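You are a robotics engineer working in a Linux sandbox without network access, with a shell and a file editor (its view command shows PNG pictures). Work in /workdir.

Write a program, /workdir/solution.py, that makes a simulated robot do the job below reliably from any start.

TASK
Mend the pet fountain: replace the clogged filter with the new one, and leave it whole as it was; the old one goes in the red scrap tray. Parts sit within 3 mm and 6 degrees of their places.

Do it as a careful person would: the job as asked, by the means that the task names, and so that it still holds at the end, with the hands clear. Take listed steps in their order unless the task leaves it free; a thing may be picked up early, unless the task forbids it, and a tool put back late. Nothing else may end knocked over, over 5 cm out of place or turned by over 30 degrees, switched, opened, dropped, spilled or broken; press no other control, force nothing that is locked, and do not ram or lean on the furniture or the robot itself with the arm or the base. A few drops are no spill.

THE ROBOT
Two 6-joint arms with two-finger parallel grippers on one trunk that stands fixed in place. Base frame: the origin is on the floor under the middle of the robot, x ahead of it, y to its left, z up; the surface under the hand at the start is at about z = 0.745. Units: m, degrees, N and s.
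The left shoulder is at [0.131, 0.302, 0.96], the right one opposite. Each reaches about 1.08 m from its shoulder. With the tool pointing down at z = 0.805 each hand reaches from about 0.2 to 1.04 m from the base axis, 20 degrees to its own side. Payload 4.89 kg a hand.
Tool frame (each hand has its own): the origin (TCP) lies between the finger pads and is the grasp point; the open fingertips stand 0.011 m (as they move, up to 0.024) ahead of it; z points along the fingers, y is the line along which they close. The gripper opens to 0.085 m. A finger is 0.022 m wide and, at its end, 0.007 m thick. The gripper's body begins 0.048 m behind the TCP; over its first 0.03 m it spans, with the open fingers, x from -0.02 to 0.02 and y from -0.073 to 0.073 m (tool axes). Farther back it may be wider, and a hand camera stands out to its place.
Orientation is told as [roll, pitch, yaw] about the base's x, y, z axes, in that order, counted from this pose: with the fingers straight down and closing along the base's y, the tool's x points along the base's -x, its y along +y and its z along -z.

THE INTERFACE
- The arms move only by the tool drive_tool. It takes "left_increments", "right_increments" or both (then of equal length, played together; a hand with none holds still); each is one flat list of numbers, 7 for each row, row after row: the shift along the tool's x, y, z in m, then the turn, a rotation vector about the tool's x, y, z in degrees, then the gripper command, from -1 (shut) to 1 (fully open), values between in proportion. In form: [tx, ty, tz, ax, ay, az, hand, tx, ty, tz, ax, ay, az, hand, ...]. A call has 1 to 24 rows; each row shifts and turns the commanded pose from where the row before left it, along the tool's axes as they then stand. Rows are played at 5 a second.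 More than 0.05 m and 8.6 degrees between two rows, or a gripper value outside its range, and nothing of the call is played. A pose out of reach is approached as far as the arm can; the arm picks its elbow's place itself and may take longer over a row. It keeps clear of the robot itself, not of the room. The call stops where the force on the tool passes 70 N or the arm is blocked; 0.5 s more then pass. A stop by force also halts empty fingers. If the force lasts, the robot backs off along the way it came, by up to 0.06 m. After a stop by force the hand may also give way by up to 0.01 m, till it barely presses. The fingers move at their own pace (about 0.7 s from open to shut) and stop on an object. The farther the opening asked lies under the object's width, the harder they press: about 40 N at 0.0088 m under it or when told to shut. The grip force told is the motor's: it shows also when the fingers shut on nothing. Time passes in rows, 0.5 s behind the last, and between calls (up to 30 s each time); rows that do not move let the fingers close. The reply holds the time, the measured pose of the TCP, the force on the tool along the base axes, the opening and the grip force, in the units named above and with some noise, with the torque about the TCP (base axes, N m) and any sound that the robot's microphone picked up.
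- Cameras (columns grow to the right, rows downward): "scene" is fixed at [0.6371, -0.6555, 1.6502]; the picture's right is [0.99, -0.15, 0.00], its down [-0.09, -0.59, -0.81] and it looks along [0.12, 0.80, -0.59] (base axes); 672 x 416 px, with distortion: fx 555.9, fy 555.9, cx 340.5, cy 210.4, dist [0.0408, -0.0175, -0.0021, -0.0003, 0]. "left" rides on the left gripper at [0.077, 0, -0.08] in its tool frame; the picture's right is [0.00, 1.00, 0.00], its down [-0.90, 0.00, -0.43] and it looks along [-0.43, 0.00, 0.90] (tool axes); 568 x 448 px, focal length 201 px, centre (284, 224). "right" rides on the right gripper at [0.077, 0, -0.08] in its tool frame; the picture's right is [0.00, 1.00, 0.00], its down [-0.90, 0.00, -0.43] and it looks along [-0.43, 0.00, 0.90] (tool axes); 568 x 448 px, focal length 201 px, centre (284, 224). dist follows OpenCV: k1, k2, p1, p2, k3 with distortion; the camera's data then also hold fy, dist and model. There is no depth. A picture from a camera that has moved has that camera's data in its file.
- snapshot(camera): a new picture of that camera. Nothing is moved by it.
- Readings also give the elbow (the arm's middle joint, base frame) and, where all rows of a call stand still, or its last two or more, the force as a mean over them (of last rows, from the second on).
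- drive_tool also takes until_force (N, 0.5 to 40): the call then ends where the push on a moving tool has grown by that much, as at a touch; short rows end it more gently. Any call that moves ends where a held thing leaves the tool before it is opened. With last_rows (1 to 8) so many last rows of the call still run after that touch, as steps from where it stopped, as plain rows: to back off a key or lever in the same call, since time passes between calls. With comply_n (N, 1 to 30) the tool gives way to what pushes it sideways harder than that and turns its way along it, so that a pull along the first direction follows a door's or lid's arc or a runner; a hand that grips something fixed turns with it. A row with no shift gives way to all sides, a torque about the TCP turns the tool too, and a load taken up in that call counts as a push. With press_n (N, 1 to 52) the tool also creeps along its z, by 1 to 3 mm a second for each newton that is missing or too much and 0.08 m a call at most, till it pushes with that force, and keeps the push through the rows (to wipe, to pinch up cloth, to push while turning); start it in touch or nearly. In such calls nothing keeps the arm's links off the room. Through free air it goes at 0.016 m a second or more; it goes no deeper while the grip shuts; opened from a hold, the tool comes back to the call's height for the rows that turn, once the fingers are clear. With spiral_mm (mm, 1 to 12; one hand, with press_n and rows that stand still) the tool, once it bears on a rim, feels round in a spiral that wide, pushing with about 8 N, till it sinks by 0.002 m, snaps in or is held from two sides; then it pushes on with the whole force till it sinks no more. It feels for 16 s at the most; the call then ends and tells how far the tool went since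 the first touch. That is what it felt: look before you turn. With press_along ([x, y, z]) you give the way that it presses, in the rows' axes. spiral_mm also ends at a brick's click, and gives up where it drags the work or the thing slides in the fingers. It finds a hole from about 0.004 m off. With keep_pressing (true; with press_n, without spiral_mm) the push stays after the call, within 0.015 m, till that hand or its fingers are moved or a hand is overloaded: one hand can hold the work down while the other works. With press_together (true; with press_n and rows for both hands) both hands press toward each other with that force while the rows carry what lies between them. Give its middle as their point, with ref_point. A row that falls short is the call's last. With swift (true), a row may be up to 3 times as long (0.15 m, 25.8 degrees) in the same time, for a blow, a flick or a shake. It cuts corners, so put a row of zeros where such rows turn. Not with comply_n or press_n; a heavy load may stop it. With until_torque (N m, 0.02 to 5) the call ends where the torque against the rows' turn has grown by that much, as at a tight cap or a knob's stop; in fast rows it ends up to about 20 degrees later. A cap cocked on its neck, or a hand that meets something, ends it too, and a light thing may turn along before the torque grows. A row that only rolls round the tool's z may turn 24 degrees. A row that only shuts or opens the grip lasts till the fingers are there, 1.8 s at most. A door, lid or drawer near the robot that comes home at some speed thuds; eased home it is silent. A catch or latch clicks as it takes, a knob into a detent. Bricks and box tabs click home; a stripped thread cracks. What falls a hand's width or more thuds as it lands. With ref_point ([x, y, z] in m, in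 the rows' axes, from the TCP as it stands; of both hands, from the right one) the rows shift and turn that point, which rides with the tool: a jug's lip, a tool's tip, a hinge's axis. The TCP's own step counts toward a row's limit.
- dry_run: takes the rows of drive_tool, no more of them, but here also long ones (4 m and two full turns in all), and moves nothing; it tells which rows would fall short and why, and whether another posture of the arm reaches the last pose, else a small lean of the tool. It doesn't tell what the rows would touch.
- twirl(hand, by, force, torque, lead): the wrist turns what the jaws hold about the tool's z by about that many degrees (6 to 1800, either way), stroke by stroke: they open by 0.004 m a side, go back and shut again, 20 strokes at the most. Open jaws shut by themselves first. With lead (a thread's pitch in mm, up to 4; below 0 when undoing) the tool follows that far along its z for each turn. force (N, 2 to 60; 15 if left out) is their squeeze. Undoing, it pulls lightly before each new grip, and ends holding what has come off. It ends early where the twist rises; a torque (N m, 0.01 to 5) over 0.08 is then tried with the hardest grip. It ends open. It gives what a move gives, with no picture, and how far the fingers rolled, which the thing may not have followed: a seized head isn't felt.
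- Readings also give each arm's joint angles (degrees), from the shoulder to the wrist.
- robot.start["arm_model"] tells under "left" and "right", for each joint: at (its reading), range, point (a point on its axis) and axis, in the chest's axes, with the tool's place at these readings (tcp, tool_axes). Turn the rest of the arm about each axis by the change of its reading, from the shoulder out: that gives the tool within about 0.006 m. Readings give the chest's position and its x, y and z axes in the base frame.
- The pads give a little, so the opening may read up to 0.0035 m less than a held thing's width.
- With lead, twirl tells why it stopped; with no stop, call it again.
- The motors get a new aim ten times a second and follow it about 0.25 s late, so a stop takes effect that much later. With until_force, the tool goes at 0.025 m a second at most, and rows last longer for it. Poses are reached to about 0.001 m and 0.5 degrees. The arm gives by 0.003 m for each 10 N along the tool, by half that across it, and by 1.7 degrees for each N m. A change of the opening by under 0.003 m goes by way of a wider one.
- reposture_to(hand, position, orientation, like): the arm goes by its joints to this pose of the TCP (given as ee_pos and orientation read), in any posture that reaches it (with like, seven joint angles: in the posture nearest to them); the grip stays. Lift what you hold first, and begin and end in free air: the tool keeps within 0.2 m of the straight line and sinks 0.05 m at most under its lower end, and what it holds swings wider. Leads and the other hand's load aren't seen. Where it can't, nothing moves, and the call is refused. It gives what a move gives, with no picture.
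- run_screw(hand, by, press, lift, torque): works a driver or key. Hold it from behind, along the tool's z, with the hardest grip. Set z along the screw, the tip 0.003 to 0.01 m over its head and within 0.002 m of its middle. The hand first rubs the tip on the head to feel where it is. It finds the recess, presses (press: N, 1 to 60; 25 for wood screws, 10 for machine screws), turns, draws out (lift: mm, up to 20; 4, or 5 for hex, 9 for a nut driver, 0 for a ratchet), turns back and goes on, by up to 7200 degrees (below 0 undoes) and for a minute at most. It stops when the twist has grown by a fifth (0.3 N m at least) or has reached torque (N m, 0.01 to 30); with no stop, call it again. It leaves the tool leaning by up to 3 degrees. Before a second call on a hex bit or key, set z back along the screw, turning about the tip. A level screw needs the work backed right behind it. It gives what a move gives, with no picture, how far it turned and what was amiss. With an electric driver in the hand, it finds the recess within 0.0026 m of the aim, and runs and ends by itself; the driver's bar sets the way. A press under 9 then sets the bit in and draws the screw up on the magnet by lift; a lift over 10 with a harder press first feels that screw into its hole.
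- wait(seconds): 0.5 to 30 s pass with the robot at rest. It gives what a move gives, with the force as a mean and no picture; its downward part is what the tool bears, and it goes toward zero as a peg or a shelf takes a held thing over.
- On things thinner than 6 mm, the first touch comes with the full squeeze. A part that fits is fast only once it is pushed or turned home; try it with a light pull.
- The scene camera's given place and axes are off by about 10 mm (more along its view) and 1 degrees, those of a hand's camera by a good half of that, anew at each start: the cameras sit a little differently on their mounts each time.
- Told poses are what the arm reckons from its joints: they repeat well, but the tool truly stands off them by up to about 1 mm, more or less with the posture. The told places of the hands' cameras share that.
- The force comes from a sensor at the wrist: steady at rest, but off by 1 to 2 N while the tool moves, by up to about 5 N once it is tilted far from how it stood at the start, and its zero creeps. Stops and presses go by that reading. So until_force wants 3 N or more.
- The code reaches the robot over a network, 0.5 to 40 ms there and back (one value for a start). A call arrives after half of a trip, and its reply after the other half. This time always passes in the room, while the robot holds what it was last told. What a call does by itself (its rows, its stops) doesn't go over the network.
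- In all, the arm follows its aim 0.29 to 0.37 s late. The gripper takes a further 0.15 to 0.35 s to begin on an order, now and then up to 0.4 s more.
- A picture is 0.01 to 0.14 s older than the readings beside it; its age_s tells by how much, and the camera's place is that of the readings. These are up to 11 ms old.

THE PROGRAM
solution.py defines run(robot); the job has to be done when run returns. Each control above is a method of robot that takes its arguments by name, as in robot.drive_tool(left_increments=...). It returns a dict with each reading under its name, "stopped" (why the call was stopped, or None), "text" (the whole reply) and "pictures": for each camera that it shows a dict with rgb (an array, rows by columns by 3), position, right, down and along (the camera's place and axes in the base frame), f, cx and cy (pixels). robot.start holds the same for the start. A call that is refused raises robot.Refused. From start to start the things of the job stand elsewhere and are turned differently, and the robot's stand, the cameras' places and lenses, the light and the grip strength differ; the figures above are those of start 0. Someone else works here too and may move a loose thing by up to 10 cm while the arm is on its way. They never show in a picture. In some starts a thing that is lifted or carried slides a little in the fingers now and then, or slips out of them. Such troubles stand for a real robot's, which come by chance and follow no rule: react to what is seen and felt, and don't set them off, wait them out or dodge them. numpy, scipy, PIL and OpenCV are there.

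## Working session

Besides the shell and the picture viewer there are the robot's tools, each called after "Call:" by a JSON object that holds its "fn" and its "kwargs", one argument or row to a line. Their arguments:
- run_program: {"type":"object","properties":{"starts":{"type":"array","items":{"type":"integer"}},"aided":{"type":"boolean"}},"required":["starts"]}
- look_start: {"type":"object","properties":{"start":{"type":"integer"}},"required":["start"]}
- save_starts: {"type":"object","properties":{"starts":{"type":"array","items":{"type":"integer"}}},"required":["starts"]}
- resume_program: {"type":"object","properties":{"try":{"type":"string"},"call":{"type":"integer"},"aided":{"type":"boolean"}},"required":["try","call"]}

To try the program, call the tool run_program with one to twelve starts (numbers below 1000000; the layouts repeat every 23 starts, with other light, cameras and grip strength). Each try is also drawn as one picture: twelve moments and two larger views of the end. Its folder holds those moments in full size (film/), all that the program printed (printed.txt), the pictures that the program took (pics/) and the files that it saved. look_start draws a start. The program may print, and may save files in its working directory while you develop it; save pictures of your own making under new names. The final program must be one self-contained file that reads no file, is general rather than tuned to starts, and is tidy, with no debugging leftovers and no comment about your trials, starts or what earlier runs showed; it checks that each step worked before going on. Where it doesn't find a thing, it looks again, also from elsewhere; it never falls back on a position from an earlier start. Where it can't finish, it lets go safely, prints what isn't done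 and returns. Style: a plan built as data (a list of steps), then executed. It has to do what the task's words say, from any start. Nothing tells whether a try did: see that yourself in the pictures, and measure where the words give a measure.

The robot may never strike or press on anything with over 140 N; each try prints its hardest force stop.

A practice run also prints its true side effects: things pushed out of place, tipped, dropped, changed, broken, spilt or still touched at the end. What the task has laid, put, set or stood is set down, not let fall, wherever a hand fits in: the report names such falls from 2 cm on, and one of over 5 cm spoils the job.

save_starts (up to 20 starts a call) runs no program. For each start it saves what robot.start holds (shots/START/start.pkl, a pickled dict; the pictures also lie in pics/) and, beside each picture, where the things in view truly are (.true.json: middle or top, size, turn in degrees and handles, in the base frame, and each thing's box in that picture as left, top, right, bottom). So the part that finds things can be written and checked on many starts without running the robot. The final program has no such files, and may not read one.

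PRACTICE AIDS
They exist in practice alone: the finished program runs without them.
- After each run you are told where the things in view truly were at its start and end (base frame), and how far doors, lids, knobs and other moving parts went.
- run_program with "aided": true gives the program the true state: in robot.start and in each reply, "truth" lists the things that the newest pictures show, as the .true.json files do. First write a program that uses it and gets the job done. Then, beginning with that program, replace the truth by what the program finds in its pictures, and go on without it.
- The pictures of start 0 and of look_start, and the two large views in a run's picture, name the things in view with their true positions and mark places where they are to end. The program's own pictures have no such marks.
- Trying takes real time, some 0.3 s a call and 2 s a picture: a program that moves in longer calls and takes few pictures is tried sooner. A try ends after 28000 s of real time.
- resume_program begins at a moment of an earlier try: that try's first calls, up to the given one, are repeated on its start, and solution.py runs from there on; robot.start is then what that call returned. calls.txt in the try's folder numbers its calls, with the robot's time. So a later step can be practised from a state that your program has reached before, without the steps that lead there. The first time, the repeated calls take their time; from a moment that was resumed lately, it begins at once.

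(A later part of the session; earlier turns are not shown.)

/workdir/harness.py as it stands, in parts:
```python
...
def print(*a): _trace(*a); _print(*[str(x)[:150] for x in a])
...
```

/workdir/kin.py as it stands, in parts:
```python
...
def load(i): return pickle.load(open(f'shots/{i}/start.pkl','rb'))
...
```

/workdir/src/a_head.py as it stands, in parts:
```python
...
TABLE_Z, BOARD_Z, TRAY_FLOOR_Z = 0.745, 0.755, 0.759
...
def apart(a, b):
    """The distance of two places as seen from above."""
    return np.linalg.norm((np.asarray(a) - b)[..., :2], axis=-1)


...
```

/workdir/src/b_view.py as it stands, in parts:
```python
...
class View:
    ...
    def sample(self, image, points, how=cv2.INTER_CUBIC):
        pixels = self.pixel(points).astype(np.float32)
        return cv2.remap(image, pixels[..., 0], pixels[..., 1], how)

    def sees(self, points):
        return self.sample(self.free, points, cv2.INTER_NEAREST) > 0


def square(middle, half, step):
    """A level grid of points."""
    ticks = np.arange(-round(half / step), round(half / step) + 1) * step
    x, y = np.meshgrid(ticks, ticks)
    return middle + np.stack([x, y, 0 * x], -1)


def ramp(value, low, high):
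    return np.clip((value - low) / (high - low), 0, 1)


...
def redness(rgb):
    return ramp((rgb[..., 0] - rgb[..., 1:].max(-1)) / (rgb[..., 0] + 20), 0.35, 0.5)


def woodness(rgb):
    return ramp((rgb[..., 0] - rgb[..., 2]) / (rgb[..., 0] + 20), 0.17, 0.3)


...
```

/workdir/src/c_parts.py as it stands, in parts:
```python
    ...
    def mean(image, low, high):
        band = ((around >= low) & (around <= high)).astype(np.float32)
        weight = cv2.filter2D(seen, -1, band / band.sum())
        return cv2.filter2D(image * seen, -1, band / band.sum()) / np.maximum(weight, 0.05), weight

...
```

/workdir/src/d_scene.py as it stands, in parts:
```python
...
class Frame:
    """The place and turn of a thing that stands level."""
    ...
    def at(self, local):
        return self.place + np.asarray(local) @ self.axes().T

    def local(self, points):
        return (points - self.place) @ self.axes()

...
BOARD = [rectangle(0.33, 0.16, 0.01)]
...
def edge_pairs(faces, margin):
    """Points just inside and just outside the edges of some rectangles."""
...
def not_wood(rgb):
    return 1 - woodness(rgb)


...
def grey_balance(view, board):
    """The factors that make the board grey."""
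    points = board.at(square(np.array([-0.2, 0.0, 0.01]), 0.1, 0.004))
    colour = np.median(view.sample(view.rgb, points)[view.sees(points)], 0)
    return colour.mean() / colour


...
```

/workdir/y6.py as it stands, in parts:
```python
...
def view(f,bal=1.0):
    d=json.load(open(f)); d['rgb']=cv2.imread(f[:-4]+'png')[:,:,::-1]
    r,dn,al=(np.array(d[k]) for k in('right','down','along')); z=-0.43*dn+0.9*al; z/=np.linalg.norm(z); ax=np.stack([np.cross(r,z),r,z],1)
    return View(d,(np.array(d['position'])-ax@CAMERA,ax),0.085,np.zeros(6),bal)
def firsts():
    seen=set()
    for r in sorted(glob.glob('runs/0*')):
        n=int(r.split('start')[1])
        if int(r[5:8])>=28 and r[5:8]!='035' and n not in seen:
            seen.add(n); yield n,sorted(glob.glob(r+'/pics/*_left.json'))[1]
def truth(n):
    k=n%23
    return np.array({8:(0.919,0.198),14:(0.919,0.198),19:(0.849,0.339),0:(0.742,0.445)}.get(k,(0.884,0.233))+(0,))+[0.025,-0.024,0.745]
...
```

```bash
cd /workdir && cat src/b_view.py src/e_arm.py
```

```text
# ---------------------------------------------------------------- pictures

class View:
    """One picture of the left hand's camera."""

    def __init__(self, picture, tool, opening, mount, balance):
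        self.rgb = np.asarray(picture["rgb"], np.float32) * np.float32(balance)
        self.focal = picture["f"]
        self.middle = np.array([picture["cx"], picture["cy"]]) - 0.5
        self.told_eye = np.array(picture["position"])
        self.told_axes = np.array([picture["right"], picture["down"], picture["along"]])
        self.remount(mount)
        self.free = np.zeros(self.rgb.shape[:2], np.float32)
        self.free[2:-2, 2:-2] = 1
        tcp, axes = tool
        for block in gripper_blocks(round(float(opening), 4)):
            self.hide(tcp + block @ axes.T)

    def remount(self, mount):
        """Correct the told camera by a shift and a turn in its own axes."""
        self.eye = self.told_eye + mount[:3] @ self.told_axes
        self.axes = turned(mount[3:6]) @ self.told_axes

    def mask(self, corners):
        """The pixels of the convex body with these corners."""
        points = np.linspace(corners[:, None], corners, 12).reshape(-1, 3)
        points = points[(points - self.eye) @ self.axes[2] > 0.015]
        mask = np.zeros_like(self.free)
        if len(points):
            hull = cv2.convexHull(self.pixel(points).round().astype(np.int32))
            cv2.fillConvexPoly(mask, hull, 1)
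            cv2.polylines(mask, [hull], True, 1, 3)
        return mask

    def hide(self, corners):
        """Leave a convex body out of all searches."""
        self.free *= 1 - self.mask(corners)

    def pixel(self, points):
        local = (points - self.eye) @ self.axes.T
        return self.middle + self.focal * local[..., :2] / np.maximum(local[..., 2:], 1e-3)

    def onto(self, pixels, z):
        """Where the rays through these pixels meet the height z."""
        rays = (pixels - self.middle) / self.focal @ self.axes[:2] + self.axes[2]
        return self.eye + rays * (z - self.eye[2]) / np.minimum(rays[..., 2:], -1e-3)

    def grain(self, point):
        """The size of a pixel at a point."""
        return max(float((point - self.eye) @ self.axes[2]), 0.05) / self.focal

    def sample(self, image, points, how=cv2.INTER_CUBIC):
        pixels = self.pixel(points).astype(np.float32)
        return cv2.remap(image, pixels[..., 0], pixels[..., 1], how)

    def sees(self, points):
        return self.sample(self.free, points, cv2.INTER_NEAREST) > 0


def square(middle, half, step):
    """A level grid of points."""
    ticks = np.arange(-round(half / step), round(half / step) + 1) * step
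    x, y = np.meshgrid(ticks, ticks)
    return middle + np.stack([x, y, 0 * x], -1)


def ramp(value, low, high):
    return np.clip((value - low) / (high - low), 0, 1)


# Measures of colour that depend little on the light.

def yellowness(rgb):
    return ramp((rgb[..., 1] - rgb[..., 2]) / (rgb[..., 0] + 12), 0.38, 0.5)


def blueness(rgb):
    return ramp(coolness(rgb), 0.17, 0.35)


def redness(rgb):
    return ramp((rgb[..., 0] - rgb[..., 1:].max(-1)) / (rgb[..., 0] + 20), 0.35, 0.5)


def woodness(rgb):
    return ramp((rgb[..., 0] - rgb[..., 2]) / (rgb[..., 0] + 20), 0.17, 0.3)


def darkness(rgb):
    return -np.log(np.maximum(rgb.max(-1), 0) + 20)


def coolness(rgb):
    return (rgb[..., 2] - rgb[..., 0]) / (np.maximum(rgb[..., 2], 0) + 20)


def slateness(rgb):
    return darkness(rgb) + 3 * np.clip(coolness(rgb), -0.15, 0.15) - 1.5 * ramp(coolness(rgb), 0.25, 0.4)


def blue_tint(rgb):
    return ramp(coolness(rgb), -0.03, 0.2)


def green_tint(rgb):
    return ramp((rgb[..., 1] - rgb[..., 0]) / (rgb[..., 1] + 20), -0.05, 0.2)


def grime(rgb, blotch):
    """How mottled and brown an image is; a blotch is so many pixels wide."""
    dark = darkness(rgb)
    mottle = cv2.GaussianBlur(np.abs(dark - cv2.GaussianBlur(dark, (0, 0), blotch)), (0, 0), blotch / 2)
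    brown = ramp((rgb[..., 1] - rgb[..., 2]) / (rgb[..., 1] + 20), 0.03, 0.12)
    return ramp(mottle, 0.03, 0.12) * cv2.blur(brown, (3, 3))


# Each of these takes strips of colour that run outward across a circle, three samples to the
# pixel. It returns a curve that peaks on the circle, and how much each peak is to be trusted.

def outward(strip, pixels):
    return np.roll(strip, -round(3 * pixels), 1)


def colour_step(strip):
    step = np.linalg.norm(outward(strip, 0.7) - outward(strip, -0.7), axis=-1)
    return step / (strip.mean((1, 2))[:, None] + 30)


def edge_of(kind, drop):
    def edge(strip):
        step, inside = colour_step(strip), kind(strip)
        return step, ramp(step, 0.03, 0.15) * ramp(outward(inside, -2) - outward(inside, 2), 0, drop)
    return edge


def slate_edge(strip):
    step, dark, cool = colour_step(strip), darkness(strip), coolness(strip)
    drops = [ramp(outward(kind, -2) - outward(kind, 2), 0, drop) for kind, drop in ((dark, 0.3), (cool, 0.1))]
    return step, ramp(step, 0.02, 0.1) * np.maximum(*drops)


def light_edge(sign):
    def edge(strip):
        light = strip.mean(-1)
        step = sign * (outward(light, 0.7) - outward(light, -0.7)) / (light.mean(1)[:, None] + 30)
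        return step, ramp(step, 0.01, 0.06)
    return edge


def blue_rim(strip):
    step = (outward(strip, -0.7) - outward(strip, 0.7))[..., 0] / (strip.mean((1, 2))[:, None] + 30)
    tint = coolness(strip)
    return step, ramp(step, 0.02, 0.1) * ramp(outward(tint, 0.7) - outward(tint, -2), 0.01, 0.06)


def line_of(kind):
    def line(strip):
        tint = cv2.blur(kind(strip), (3, 1))
        sides = outward(tint, 2.7), outward(tint, -2.7)
        return tint - np.mean(sides, 0), ramp(tint - np.max(sides, 0), 0.02, 0.15)
    return line


def green_edge(strip):
    step = colour_step(strip)
    green = (strip[..., 1] - strip[..., 0]) / (strip[..., 1] + 20)
    return step, ramp(step, 0.05, 0.2) * ramp(outward(green, -1.3) - outward(green, 2), -0.03, 0.05)


# ---------------------------------------------------------------- the things of the job

@dataclass(frozen=True)
class Part:
    name: str
    seat: float         # its foot above the bowl's foot in the whole fountain
    profile: tuple      # the radii and heights of circles that span it
    waist: float = 0.0  # the width at which it is gripped
    bite: float = 0.0   # the fingers' lowest corner above its foot
    colour: object = None
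    circles: tuple = ()     # what is seen from above, if not its outline: profiles, with their finders
    mouths: tuple = ()      # the radius and height of the dark hole in its foot and in its top

    @property
    def radius(self):
        return max(self.profile)[0]

    @property
    def height(self):
        return self.profile[-1][1]

    def hull(self, foot, margin):
        """The corners of a prism round it when it stands there."""
        rim = foot + heading(np.arange(0, 360, 30)) * (self.radius + margin)
        return np.vstack([rim, rim + self.height * UP])

    def depth(self, rise):
        """How far it reaches below its middle when its axis has this upward share."""
        return max(radius * np.sqrt(max(1 - rise ** 2, 0)) - (height - self.height / 2) * rise
                   for radius, height in self.profile)


def outlined(name, seat, profile, bite, colour, finder, mouths):
    """A part that is found by its outline and gripped where it is widest."""
    return Part(name, seat, profile, round(2 * max(profile)[0], 3), bite, colour, ((profile, finder),), mouths)


SPOUT = outlined("spout", 0.097, ((0.006, 0), (0.0182, 0.0048), (0.0182, 0.0135), (0.015, 0.017)), 0.002,
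                 yellowness, edge_of(yellowness, 0.6), ((0.0055, 0), (0.005, 0.0143)))
DOME = outlined("dome", 0.071, ((0.027, 0), (0.027, 0.0098), (0.024, 0.015), (0.02, 0.019), (0.01, 0.023)), 0.0015,
                blueness, edge_of(blueness, 0.6), ((0.007, 0), (0.007, 0.023)))
CAGE = outlined("cage", 0.015, ((0.027, 0), (0.027, 0.034)), 0.012, slateness, slate_edge, (None, (0.0075, 0.034)))
DISC = Part("disc", 0.049, ((0.078, 0), (0.078, 0.004), (0.016, 0.022)), 0.032, 0.006)
OLD_FILTER = Part("clogged filter", 0.027, ((0.023, 0), (0.023, 0.018)), 0.046, 0.002,
                  green_tint, ((((0.023, 0.018),), green_edge),))
NEW_FILTER = Part("new filter", 0.027, ((0.023, 0), (0.023, 0.018)), 0.046, 0.002,
                  blue_tint, ((((0.0212, 0.018),), blue_rim),))
BOWL = Part("bowl", 0.0, ((0.087, 0), (0.087, 0.062)),
            circles=((((0.086, 0.062),), light_edge(-1)), (((0.0815, 0.062),), light_edge(1))))
FILTERS = (OLD_FILTER, NEW_FILTER)      # alike at both ends, with a coloured rim on each
PARTS = (*FILTERS, CAGE, DISC, DOME, SPOUT)

POST_HEIGHT = 0.105
CARRY_Z = BOARD_Z + POST_HEIGHT + 0.015
HOLE_RING, HOLE_HEIGHT, HOLE_COUNT = 0.062, 0.0035, 24
SPOUT_MOUTH = 0.0143
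SLOT_COUNT = 18


@dataclass
class Sighting:
    place: np.ndarray
    quality: float          # how well it fits what is seen, from 0 to 1
    axis: tuple = (0.0, 0.0, 1.0)
    turn: float = 0.0       # the azimuth of one of the disc's holes

    def middle(self, part):
        return self.place + part.height / 2 * np.array(self.axis)

    def reversed(self, part):
        return Sighting(self.place + part.height * np.array(self.axis), self.quality, -np.array(self.axis))

    def tilt(self):
        return float(np.degrees(np.arccos(np.clip(self.axis[2], -1, 1))))

# ---------------------------------------------------------------- the arms

SHOULDERS = {"left": np.array([0.06, 0.42, 0.96]), "right": np.array([0.06, -0.42, 0.96])}
WRIST = 0.242
TURNING_PLACE = np.array([0.6, 0.05, 0.0])      # near enough for the left hand to turn any way


def arm_pan(side, tcp, axes):
    """The azimuth of the plane in which an arm bends."""
    reach = tcp - WRIST * axes[:, 2] - SHOULDERS[side]
    offset = np.degrees(np.arcsin(0.134 / max(np.hypot(*reach[:2]), 0.2)))
    return bearing(reach) + np.copysign(offset, SHOULDERS[side][1])


def lean_of(tcp, axes):
    """The left tool's azimuth, counted from the wrist's stop, and its tilt."""
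    stop = arm_pan("left", tcp, axes)
    azimuth = stop + (bearing(axes[:, 1]) + 90 - stop) % 360
    return azimuth, float(np.degrees(np.arctan2(axes[:, 2] @ heading(azimuth), -axes[2, 2])))


def way_between(start, end, count):
    """Poses of the left tool on a straight way that doesn't turn the wrist past its stop."""
    leans = np.linspace(lean_of(*start), lean_of(*end), count + 1)
    return [(tcp, leaning(*lean)) for tcp, lean in zip(np.linspace(start[0], end[0], count + 1), leans)][1:]


def drawn_in(tcp, axes, z):
    """The upright pose over the turning place in which the left wrist is turned about as in this one."""
    place = at_height(TURNING_PLACE, z)
    twist = np.clip(lean_of(tcp, axes)[0] - arm_pan("left", tcp, axes), 20, 340)
    return place, leaning(arm_pan("left", place, leaning(0, 0)) + twist, 0)


def arm_shape(side, tcp, axes):
    """Balls that cover an arm with its hand camera, as centres and radii, and the reach to spare."""
    shoulder, wrist, pan = SHOULDERS[side], tcp - WRIST * axes[:, 2], arm_pan(side, tcp, axes)
    sign = np.sign(shoulder[1])
    ahead, outer = heading(pan), heading(pan + 90 * sign)
    link = sign * np.cross(axes[:, 2], outer)
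    link /= np.linalg.norm(link)
    knuckle = wrist - 0.1 * link
    forearm_end = knuckle + 0.127 * outer
    out, up = (forearm_end - shoulder) @ ahead, forearm_end[2] - shoulder[2]
    span = np.hypot(out, up)
    rise = np.arctan2(up, out) + np.arccos(min((0.425 ** 2 + span ** 2 - 0.392 ** 2) / (0.85 * span), 1))
    elbow = shoulder + 0.425 * (np.cos(rise) * ahead + np.sin(rise) * UP) - 0.007 * outer
    camera = tcp + axes @ CAMERA
    limbs = [(elbow - 0.145 * outer, elbow, 0.06), (elbow, forearm_end, 0.045),
             (forearm_end + 0.03 * outer, knuckle, 0.043), (knuckle - 0.045 * link, wrist, 0.043),
             (tcp - 0.28 * axes[:, 2], tcp - 0.11 * axes[:, 2], 0.043),
             (camera - 0.01 * axes[:, 2], camera - 0.03 * axes[:, 2], 0.028)]
    centres = np.vstack([np.linspace(start, end, 12) for start, end, _ in limbs])
    twisted = axes[:, 0] @ link > np.cos(np.radians(8)) or axes[:, 2] @ outer > 0.82
    spare = -1.0 if twisted else min(0.817 - span, np.hypot(*wrist[:2]) - 0.3)
    return centres, np.repeat([radius for *_, radius in limbs], 12), spare


class Arm:
    """Straight moves of one hand, each checked against the robot's reply."""

    def __init__(self, robot, side):
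        self.robot, self.side, self.reply = robot, side, robot.start
        self.place, self.axes = self.measured()
        self.opening = WIDEST
        self.holding = self.slipped = False

    def reading(self, name):
        return np.array(self.reply[f"{self.side}_{name}"])

    def measured(self):
        return self.reading("ee_pos"), posture(*self.reading("orientation"))

    def play(self, steps, **guards):
        """Play these shifts and turns; returns whether a touch that was asked for ended them."""
        grip = self.opening / WIDEST * 2 - 1
        rows = [float(value) for step in steps for value in (*step, grip)]
        self.reply = self.robot.drive_tool(**{f"{self.side}_increments": rows}, **guards)
        stop, (place, axes) = self.reply["stopped"] or "", self.measured()
        lag = Rotation.from_matrix(axes @ self.axes.T).as_rotvec()
        far_off = np.linalg.norm(place - self.place) > 0.004 or np.linalg.norm(lag) > 0.025
        short = "out of reach" in self.reply["text"]
        unloaded = np.linalg.norm(self.reading("force")) < 4.5
        if stop or short or "press_n" in guards or (far_off and unloaded):
            self.place, self.axes = place, axes
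        elif unloaded:
            self.place = self.place + 0.3 * (place - self.place)
            self.axes = turned(0.3 * lag) @ self.axes
        if self.holding and ("left the tool" in stop or self.reading("finger_force") < 3):
            self.open_to(self.opening + 0.03)
            self.slipped = True
            raise Setback("it slipped out of the fingers")
        if stop and not guards and np.any(steps):
            raise Trouble(f"the {self.side} arm was stopped: {stop}")
        if short and far_off and np.any(steps):
            raise Setback(f"the {self.side} arm fell short")
        return bool(stop)

    def go(self, place, axes=None, step=0.04, turn=7.0, **guards):
        """Move straight to a pose; returns whether a touch ended the move."""
        goal = place, self.axes if axes is None else axes
        while True:
            start, distance = (self.place, self.axes), np.linalg.norm(place - self.place)
            if self.side == "left" and axes is not None:
                angle = np.hypot(*np.subtract(lean_of(*goal), lean_of(*start)))
                count = int(max(distance / step, angle / turn)) + 1
                poses = way_between(start, goal, count)
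            else:
                spin = Rotation.from_matrix(self.axes.T @ goal[1]).as_rotvec()
                count = int(max(distance / step, np.degrees(np.linalg.norm(spin)) / turn)) + 1
                poses = [(self.place + share * (place - self.place), self.axes @ turned(share * spin))
                         for share in np.linspace(0, 1, count + 1)[1:]]
            steps = []
            for tcp, after in poses[:24]:
                spin = Rotation.from_matrix(self.axes.T @ after).as_rotvec(degrees=True)
                steps.append(np.r_[self.axes.T @ (tcp - self.place), spin])
                self.place, self.axes = tcp, after
            touched = self.play(steps, **guards)
            if touched or count <= 24:
                return touched

    def open_to(self, opening):
        """Move the fingers; returns the opening that they reach."""
        self.opening, self.holding = min(opening, WIDEST), False
        self.play([np.zeros(6)])
        return float(self.reading("width"))
```

```bash
cd /workdir && ls runs | tail -15; ls runs/041_start195/ runs/041_start195/pics | head -30; cat > y8.py <<'EOF'
from y6 import *
ims=[]
for n,f in firsts():
    if n in (195,194,196,197,198,199):
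        ims.append(cv2.imread(f[:-4]+'png'))
cv2.imwrite('firsts.png',np.vstack([np.hstack(ims[:3]),np.hstack(ims[3:6])]))
EOF
python y8.py
```

```text
040_start192
040_start193
040_start203
041_start194
041_start195
041_start196
041_start197
041_start198
041_start199
041_start200
041_start201
041_start202
041_start204
041_start207
041_start226
runs/041_start195/:
calls.txt
film
film.png
pics
printed.txt
solution.py

runs/041_start195/pics:
000_left.json
000_left.png
000_right.json
000_right.png
000_scene.json
000_scene.png
005_left.json
005_left.png
007_left.json
007_left.png
012_left.json
012_left.png
015_left.json
015_left.png
017_left.json
017_left.png
019_left.json
019_left.png
022_left.json
022_left.png
024_left.json
```

View /workdir/firsts.png

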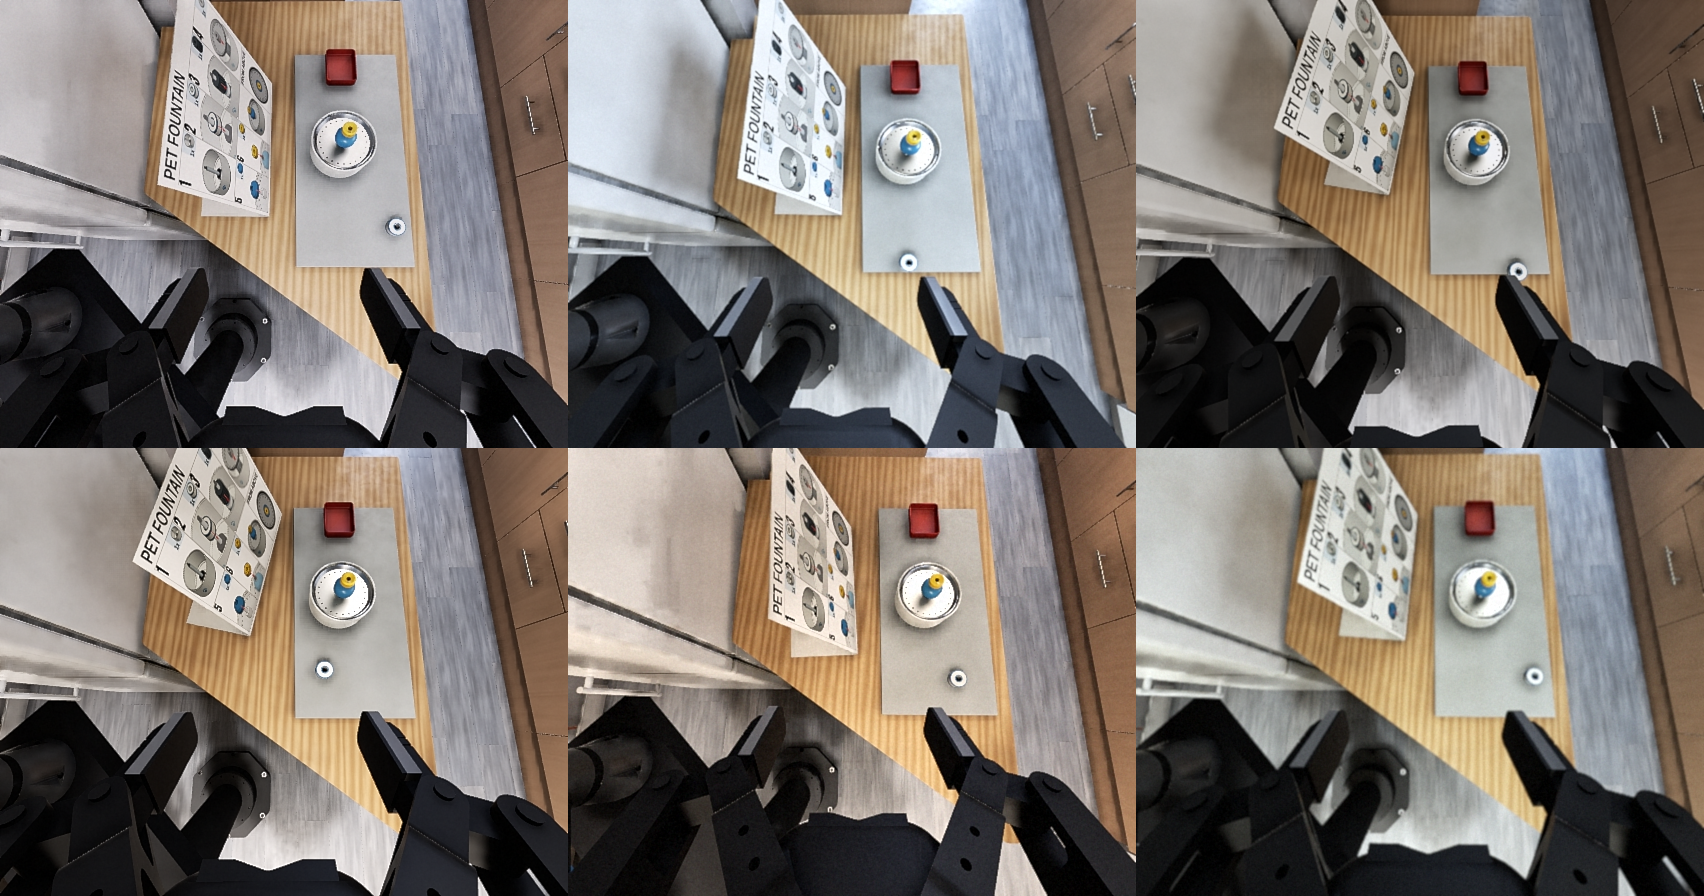

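```bash
cd /workdir && cat > y9.py <<'EOF'
from y6 import *
import pickle
P=square(np.array([0.8,0.2,TABLE_Z]),0.45,0.025).reshape(-1,3)
Y=np.arange(-45,135,5)
def sides(v,img,margin,places,yaw):
    pairs=edge_pairs(BOARD,margin)
    pts=places[:,None]+Frame(np.zeros(3),yaw).at(pairs.reshape(-1,3))
    val,seen=v.sample(img,pts,cv2.INTER_LINEAR),v.sees(pts)
    return ((val[:,::2]-val[:,1::2])*(seen[:,::2]&seen[:,1::2])).reshape(len(places),4,12).mean(2)
res={}
for n,f in list(firsts())[int(sys.argv[1])::2]:
    v=view(f); img=cv2.GaussianBlur(not_wood(v.rgb),(0,0),2)
    s={m:np.array([sides(v,img,m,P,y) for y in Y],np.float32) for m in (0.015,0.02,0.03)}
    pts=square(np.array([0.8,0.2,TABLE_Z+0.03]),0.7,0.005)
    red=cv2.blur(v.sample(redness(v.rgb),pts)*v.sees(pts),(15,15))
    i=np.unravel_index(red.argmax(),red.shape); tray=pts[i]; r1=red[i]; r2=red[apart(pts,tray)>0.13].max()
    res[n]=dict(s=s,tray=tray,r1=r1,r2=r2,truth=truth(n))
pickle.dump(res,open('y9_%s.pkl'%sys.argv[1],'wb'))
EOF
(python y9.py 0 & python y9.py 1; wait) 2>&1 | tail
cat > y10.py <<'EOF'
from y6 import *
import pickle
R={**pickle.load(open('y9_0.pkl','rb')),**pickle.load(open('y9_1.pkl','rb'))}
P=square(np.array([0.8,0.2,TABLE_Z]),0.45,0.025).reshape(-1,3)
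Y=np.arange(-45,135,5)
print(len(R),'red true',np.percentile([r['r1'] for r in R.values()],[0,5,50]),'red false',np.percentile([r['r2'] for r in R.values()],[50,95,100]))
print('tray local',np.percentile([Frame(r['truth'],45).local(r['tray']) for r in R.values()],[0,5,50,95,100],axis=0).round(3))
F={'mean':lambda s:s.mean(-1),'sqrt':lambda s:np.sqrt(np.maximum(s,0)).mean(-1)**2,'geo':lambda s:np.prod(np.maximum(s,0)+0.1,-1)**0.25-0.1,'clip':lambda s:np.minimum(s,0.5).mean(-1)}
for m in (0.015,0.02,0.03):
  for k,fn in F.items():
   for anchor in (0,1):
    ratio=[];tr=[]
    for n,r in R.items():
        s=fn(r['s'][m]); near=(apart(P,r['truth'])<0.07)[None]&(abs(Y-45)<=12)[:,None]
        if anchor:
            s=s*np.array([(np.abs(Frame(np.zeros(3),y).local(r['tray']-P))[:,:2]<[0.43,0.2]).all(1) for y in Y])
        ratio.append(s[~near].max()/s[near].max()); tr.append(s[near].max())
    print(m,k,anchor,'ratio',np.percentile(ratio,[50,90,98,100]).round(2),'true',np.percentile(tr,[0,5,50]).round(2))
EOF
python y10.py
```

```text
149 red true [0.59188414 0.78908242 0.94453984] red false [0.00527014 0.04010144 0.0593283 ]
tray local [[0.242 0.004 0.03 ]
 [0.252 0.014 0.03 ]
 [0.274 0.021 0.03 ]
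 [0.291 0.034 0.03 ]
 [0.305 0.039 0.03 ]]
0.015 mean 0 ratio [0.68 0.8  0.89 0.93] true [0.37 0.54 0.67]
0.015 mean 1 ratio [0.67 0.78 0.86 0.93] true [0.37 0.54 0.67]
0.015 sqrt 0 ratio [0.52 0.68 0.76 0.91] true [0.26 0.47 0.65]
0.015 sqrt 1 ratio [0.5  0.63 0.69 0.91] true [0.26 0.47 0.65]
0.015 geo 0 ratio [0.5  0.68 0.77 0.95] true [0.24 0.43 0.64]
0.015 geo 1 ratio [0.48 0.64 0.69 0.95] true [0.24 0.43 0.64]
0.015 clip 0 ratio [0.69 0.81 0.95 1.08] true [0.29 0.37 0.47]
0.015 clip 1 ratio [0.65 0.73 0.8  0.92] true [0.29 0.37 0.47]
0.02 mean 0 ratio [0.66 0.76 0.86 1.02] true [0.36 0.61 0.74]
0.02 mean 1 ratio [0.65 0.74 0.81 0.91] true [0.36 0.61 0.74]
0.02 sqrt 0 ratio [0.53 0.66 0.81 1.  ] true [0.3  0.53 0.72]
0.02 sqrt 1 ratio [0.5  0.59 0.73 0.83] true [0.3  0.53 0.72]
0.02 geo 0 ratio [0.5  0.64 0.79 0.99] true [0.29 0.5  0.71]
0.02 geo 1 ratio [0.47 0.57 0.73 0.87] true [0.29 0.5  0.71]
0.02 clip 0 ratio [0.7  0.81 0.93 0.99] true [0.32 0.4  0.5 ]
0.02 clip 1 ratio [0.65 0.7  0.79 0.91] true [0.32 0.4  0.5 ]
0.03 mean 0 ratio [0.7  0.8  0.91 1.05] true [0.38 0.58 0.75]
0.03 mean 1 ratio [0.66 0.77 0.85 0.95] true [0.38 0.58 0.75]
0.03 sqrt 0 ratio [0.59 0.71 0.8  1.  ] true [0.29 0.53 0.74]
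0.03 sqrt 1 ratio [0.55 0.67 0.76 0.87] true [0.29 0.53 0.74]
0.03 geo 0 ratio [0.56 0.68 0.79 0.97] true [0.28 0.49 0.73]
0.03 geo 1 ratio [0.5  0.65 0.77 0.85] true [0.28 0.49 0.73]
0.03 clip 0 ratio [0.76 0.85 0.94 1.01] true [0.31 0.4  0.5 ]
0.03 clip 1 ratio [0.7  0.75 0.78 0.92] true [0.31 0.4  0.5 ]
```

```bash
cd /workdir && cat > y11.py <<'EOF'
from y6 import *
import pickle
R={**pickle.load(open('y9_0.pkl','rb')),**pickle.load(open('y9_1.pkl','rb'))}
P=square(np.array([0.8,0.2,TABLE_Z]),0.45,0.025).reshape(-1,3)
Y=np.arange(-45,135,5)
rows=[]
for n,r in R.items():
    out=[]
    for fn,anchor in ((lambda s:s.mean(-1),0),(lambda s:s.mean(-1),1),(lambda s:np.sqrt(np.maximum(s,0)).mean(-1)**2,1)):
        s=fn(r['s'][0.02]); near=(apart(P,r['truth'])<0.07)[None]&(abs(Y-45)<=12)[:,None]
        if anchor: s=s*np.array([(np.abs(Frame(np.zeros(3),y).local(r['tray']-P))[:,:2]<[0.43,0.2]).all(1) for y in Y])
        f=np.unravel_index((s*~near).argmax(),s.shape); t=np.unravel_index((s*near).argmax(),s.shape)
        out.append((round(float(s[f]/s[t]),2),Frame(r['truth'],45).local(P[f[1]])[:2].round(2).tolist(),int(Y[f[0]])))
    rows.append((out,n,r['s'][0.02][t].round(2)))
for o in sorted(rows,key=lambda o:-o[0][0][0])[:12]: print(o)
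EOF
python y11.py
```

```text
([(1.02, [0.15, 0.37], 45), (0.76, [0.06, 0.18], -45), (0.72, [0.06, 0.18], -45)], 195, array([0.49, 0.14, 0.98, 0.46], dtype=float32))
([(1.01, [0.2, 0.23], 45), (0.82, [-0.1, -0.0], 45), (0.77, [-0.1, -0.0], 45)], 192, array([ 0.66, -0.13,  0.43,  0.5 ], dtype=float32))
([(0.91, [-0.08, -0.0], 45), (0.91, [-0.08, -0.0], 45), (0.83, [-0.08, -0.0], 45)], 188, array([0.33, 0.05, 0.74, 0.36], dtype=float32))
([(0.85, [-0.08, -0.0], 45), (0.85, [-0.08, -0.0], 45), (0.78, [-0.08, -0.0], 45)], 186, array([0.68, 0.12, 0.66, 0.38], dtype=float32))
([(0.82, [0.13, 0.39], 45), (0.67, [0.08, 0.02], 45), (0.53, [-0.14, 0.02], 45)], 102, array([0.64, 0.28, 0.98, 0.51], dtype=float32))
([(0.81, [0.16, 0.18], -45), (0.81, [0.16, 0.18], -45), (0.64, [0.16, 0.18], -40)], 154, array([0.95, 0.44, 0.86, 0.54], dtype=float32))
([(0.8, [0.06, 0.18], -45), (0.77, [0.09, 0.18], -45), (0.57, [0.16, 0.18], -45)], 126, array([0.92, 0.24, 1.  , 0.48], dtype=float32))
([(0.78, [0.06, 0.18], -45), (0.75, [0.16, 0.18], -45), (0.56, [0.08, 0.19], -45)], 149, array([0.82, 0.48, 1.  , 0.56], dtype=float32))
([(0.77, [-0.08, -0.0], 45), (0.77, [-0.08, -0.0], 45), (0.54, [-0.08, -0.0], 45)], 90, array([0.81, 0.56, 0.81, 0.53], dtype=float32))
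([(0.77, [-0.08, -0.0], 45), (0.77, [-0.08, -0.0], 45), (0.64, [0.16, 0.18], -40)], 166, array([0.97, 0.15, 0.98, 0.45], dtype=float32))
([(0.77, [-0.19, -0.15], -45), (0.64, [-0.1, 0.01], 45), (0.58, [-0.13, 0.01], 45)], 65, array([0.78, 0.29, 0.92, 0.31], dtype=float32))
([(0.77, [0.16, 0.18], -45), (0.77, [0.16, 0.18], -45), (0.57, [0.16, 0.18], -45)], 103, array([0.95, 0.6 , 0.72, 0.73], dtype=float32))
```

```bash
cd /workdir && cat > y8.py <<'EOF'
from y6 import *
ims=[];ws=[]
for n,f in firsts():
    if n in (195,192,188):
        ims.append(cv2.imread(f[:-4]+'png')); v=view(f); ws.append(np.uint8(255*woodness(v.rgb))[...,None].repeat(3,-1)); print(n)
cv2.imwrite('firsts.png',np.vstack([np.hstack(ims[:3]),np.hstack(ws[:3])]))
EOF
python y8.py
```

```text
188
192
195
```

View /workdir/firsts.png

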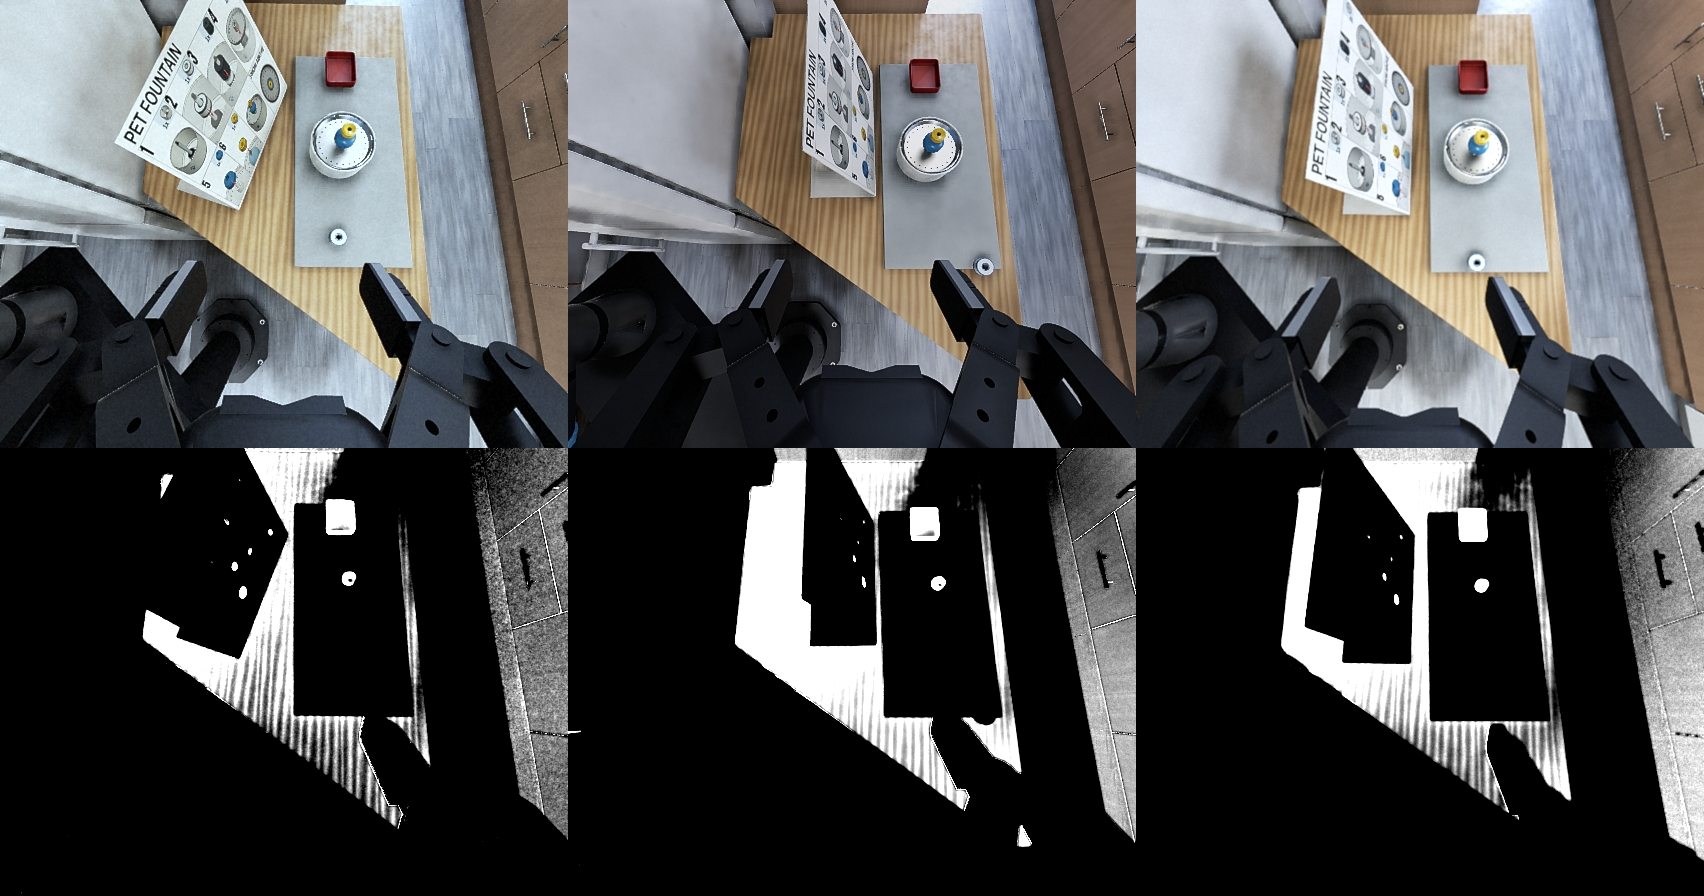

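```bash
cd /workdir && cat > y9.py <<'EOF'
from y6 import *
import pickle
P=square(np.array([0.8,0.2,TABLE_Z]),0.45,0.025).reshape(-1,3)
Y=np.arange(-45,135,5)
def sides(v,img,margin,places,yaw):
    pairs=edge_pairs(BOARD,margin)
    pts=places[:,None]+Frame(np.zeros(3),yaw).at(pairs.reshape(-1,3))
    val,seen=v.sample(img,pts,cv2.INTER_LINEAR),v.sees(pts)
    return ((val[:,::2]-val[:,1::2])*(seen[:,::2]&seen[:,1::2])).reshape(len(places),4,12).mean(2)
W=lambda c:(c[...,0]-c[...,2])/(c[...,0]+20)
res={}
for n,f in list(firsts())[int(sys.argv[1])::2]:
    v=view(f); c=v.rgb
    pts=square(np.array([0.8,0.2,TABLE_Z+0.03]),0.7,0.005)
    red=cv2.blur(v.sample(redness(v.rgb),pts)*v.sees(pts),(15,15))
    i=np.unravel_index(red.argmax(),red.shape); tray=pts[i]; r1=red[i]; r2=red[apart(pts,tray)>0.13].max()
    # grey guess: the median of the bright pixels that are not strongly coloured
    px=c[v.free>0]; px=px[(px.mean(1)>80)&(np.ptp(px,axis=1)<0.25*px.max(1))]; g=np.median(px,0); b=c*(g.mean()/g)
    tb=grey_balance(v,Frame(truth(n),45)); 
    K={'old':not_wood(c),'red':np.maximum(not_wood(c),redness(c)),'bal':not_wood(b),'balred':np.maximum(not_wood(b),redness(b)),
       'truebalred':np.maximum(not_wood(c*tb),redness(c)),
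       'truebalredlow':np.maximum(1-ramp(W(c*tb),0.08,0.25),redness(c)),
       'balredlow':np.maximum(1-ramp(W(b),0.1,0.25),redness(c))}
    s={k:np.array([sides(v,cv2.GaussianBlur(im.astype(np.float32),(0,0),2),0.02,P,y) for y in Y],np.float32) for k,im in K.items()}
    res[n]=dict(s=s,tray=tray,r1=r1,r2=r2,truth=truth(n))
pickle.dump(res,open('y9_%s.pkl'%sys.argv[1],'wb'))
EOF
(python y9.py 0 & python y9.py 1; wait) 2>&1 | tail
cat > y10.py <<'EOF'
from y6 import *
import pickle
R={**pickle.load(open('y9_0.pkl','rb')),**pickle.load(open('y9_1.pkl','rb'))}
P=square(np.array([0.8,0.2,TABLE_Z]),0.45,0.025).reshape(-1,3)
Y=np.arange(-45,135,5)
F={'mean':lambda s:s.mean(-1),'sqrt':lambda s:np.sqrt(np.maximum(s,0)).mean(-1)**2}
for m in R[195]['s']:
  for k,fn in F.items():
   for anchor in (0,1):
    ratio=[];tr=[]
    for n,r in R.items():
        s=fn(r['s'][m]); near=(apart(P,r['truth'])<0.11)[None]&(abs(Y-45)<=12)[:,None]
        if anchor:
            s=s*np.array([(np.abs(Frame(np.zeros(3),y).local(r['tray']-P))[:,:2]<[0.38,0.17]).all(1) for y in Y])
        ratio.append(s[~near].max()/s[near].max()); tr.append(s[near].max())
    print(m,k,anchor,'ratio',np.percentile(ratio,[50,90,98,100]).round(2),'true',np.percentile(tr,[0,5,50]).round(2))
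EOF
python y10.py
```

```text
old mean 0 ratio [0.63 0.75 0.81 1.02] true [0.36 0.61 0.74]
old mean 1 ratio [0.58 0.71 0.77 0.81] true [0.36 0.61 0.74]
old sqrt 0 ratio [0.53 0.66 0.8  1.  ] true [0.3  0.53 0.72]
old sqrt 1 ratio [0.42 0.57 0.64 0.69] true [0.3  0.53 0.72]
red mean 0 ratio [0.58 0.72 0.76 0.9 ] true [0.43 0.64 0.78]
red mean 1 ratio [0.54 0.71 0.76 0.77] true [0.43 0.64 0.78]
red sqrt 0 ratio [0.47 0.61 0.69 0.83] true [0.4  0.6  0.77]
red sqrt 1 ratio [0.42 0.57 0.63 0.69] true [0.4  0.6  0.77]
bal mean 0 ratio [0.64 0.75 0.8  0.88] true [0.48 0.59 0.73]
bal mean 1 ratio [0.58 0.71 0.77 0.8 ] true [0.48 0.59 0.73]
bal sqrt 0 ratio [0.55 0.67 0.78 0.91] true [0.37 0.51 0.71]
bal sqrt 1 ratio [0.42 0.57 0.64 0.64] true [0.37 0.51 0.71]
balred mean 0 ratio [0.59 0.72 0.77 0.79] true [0.55 0.63 0.76]
balred mean 1 ratio [0.55 0.71 0.76 0.78] true [0.55 0.63 0.76]
balred sqrt 0 ratio [0.48 0.63 0.69 0.75] true [0.53 0.58 0.75]
balred sqrt 1 ratio [0.41 0.57 0.64 0.69] true [0.53 0.58 0.75]
truebalred mean 0 ratio [0.58 0.72 0.76 0.79] true [0.56 0.64 0.77]
truebalred mean 1 ratio [0.55 0.71 0.75 0.78] true [0.56 0.64 0.77]
truebalred sqrt 0 ratio [0.47 0.61 0.69 0.75] true [0.54 0.6  0.76]
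truebalred sqrt 1 ratio [0.41 0.57 0.64 0.69] true [0.54 0.6  0.76]
truebalredlow mean 0 ratio [0.56 0.71 0.74 0.79] true [0.64 0.69 0.8 ]
truebalredlow mean 1 ratio [0.53 0.71 0.74 0.79] true [0.64 0.69 0.8 ]
truebalredlow sqrt 0 ratio [0.46 0.59 0.63 0.67] true [0.61 0.67 0.79]
truebalredlow sqrt 1 ratio [0.41 0.56 0.63 0.67] true [0.61 0.67 0.79]
balredlow mean 0 ratio [0.57 0.71 0.75 0.79] true [0.63 0.68 0.8 ]
balredlow mean 1 ratio [0.54 0.71 0.75 0.79] true [0.63 0.68 0.8 ]
balredlow sqrt 0 ratio [0.46 0.59 0.64 0.68] true [0.6  0.65 0.79]
balredlow sqrt 1 ratio [0.41 0.57 0.63 0.68] true [0.6  0.65 0.79]
```

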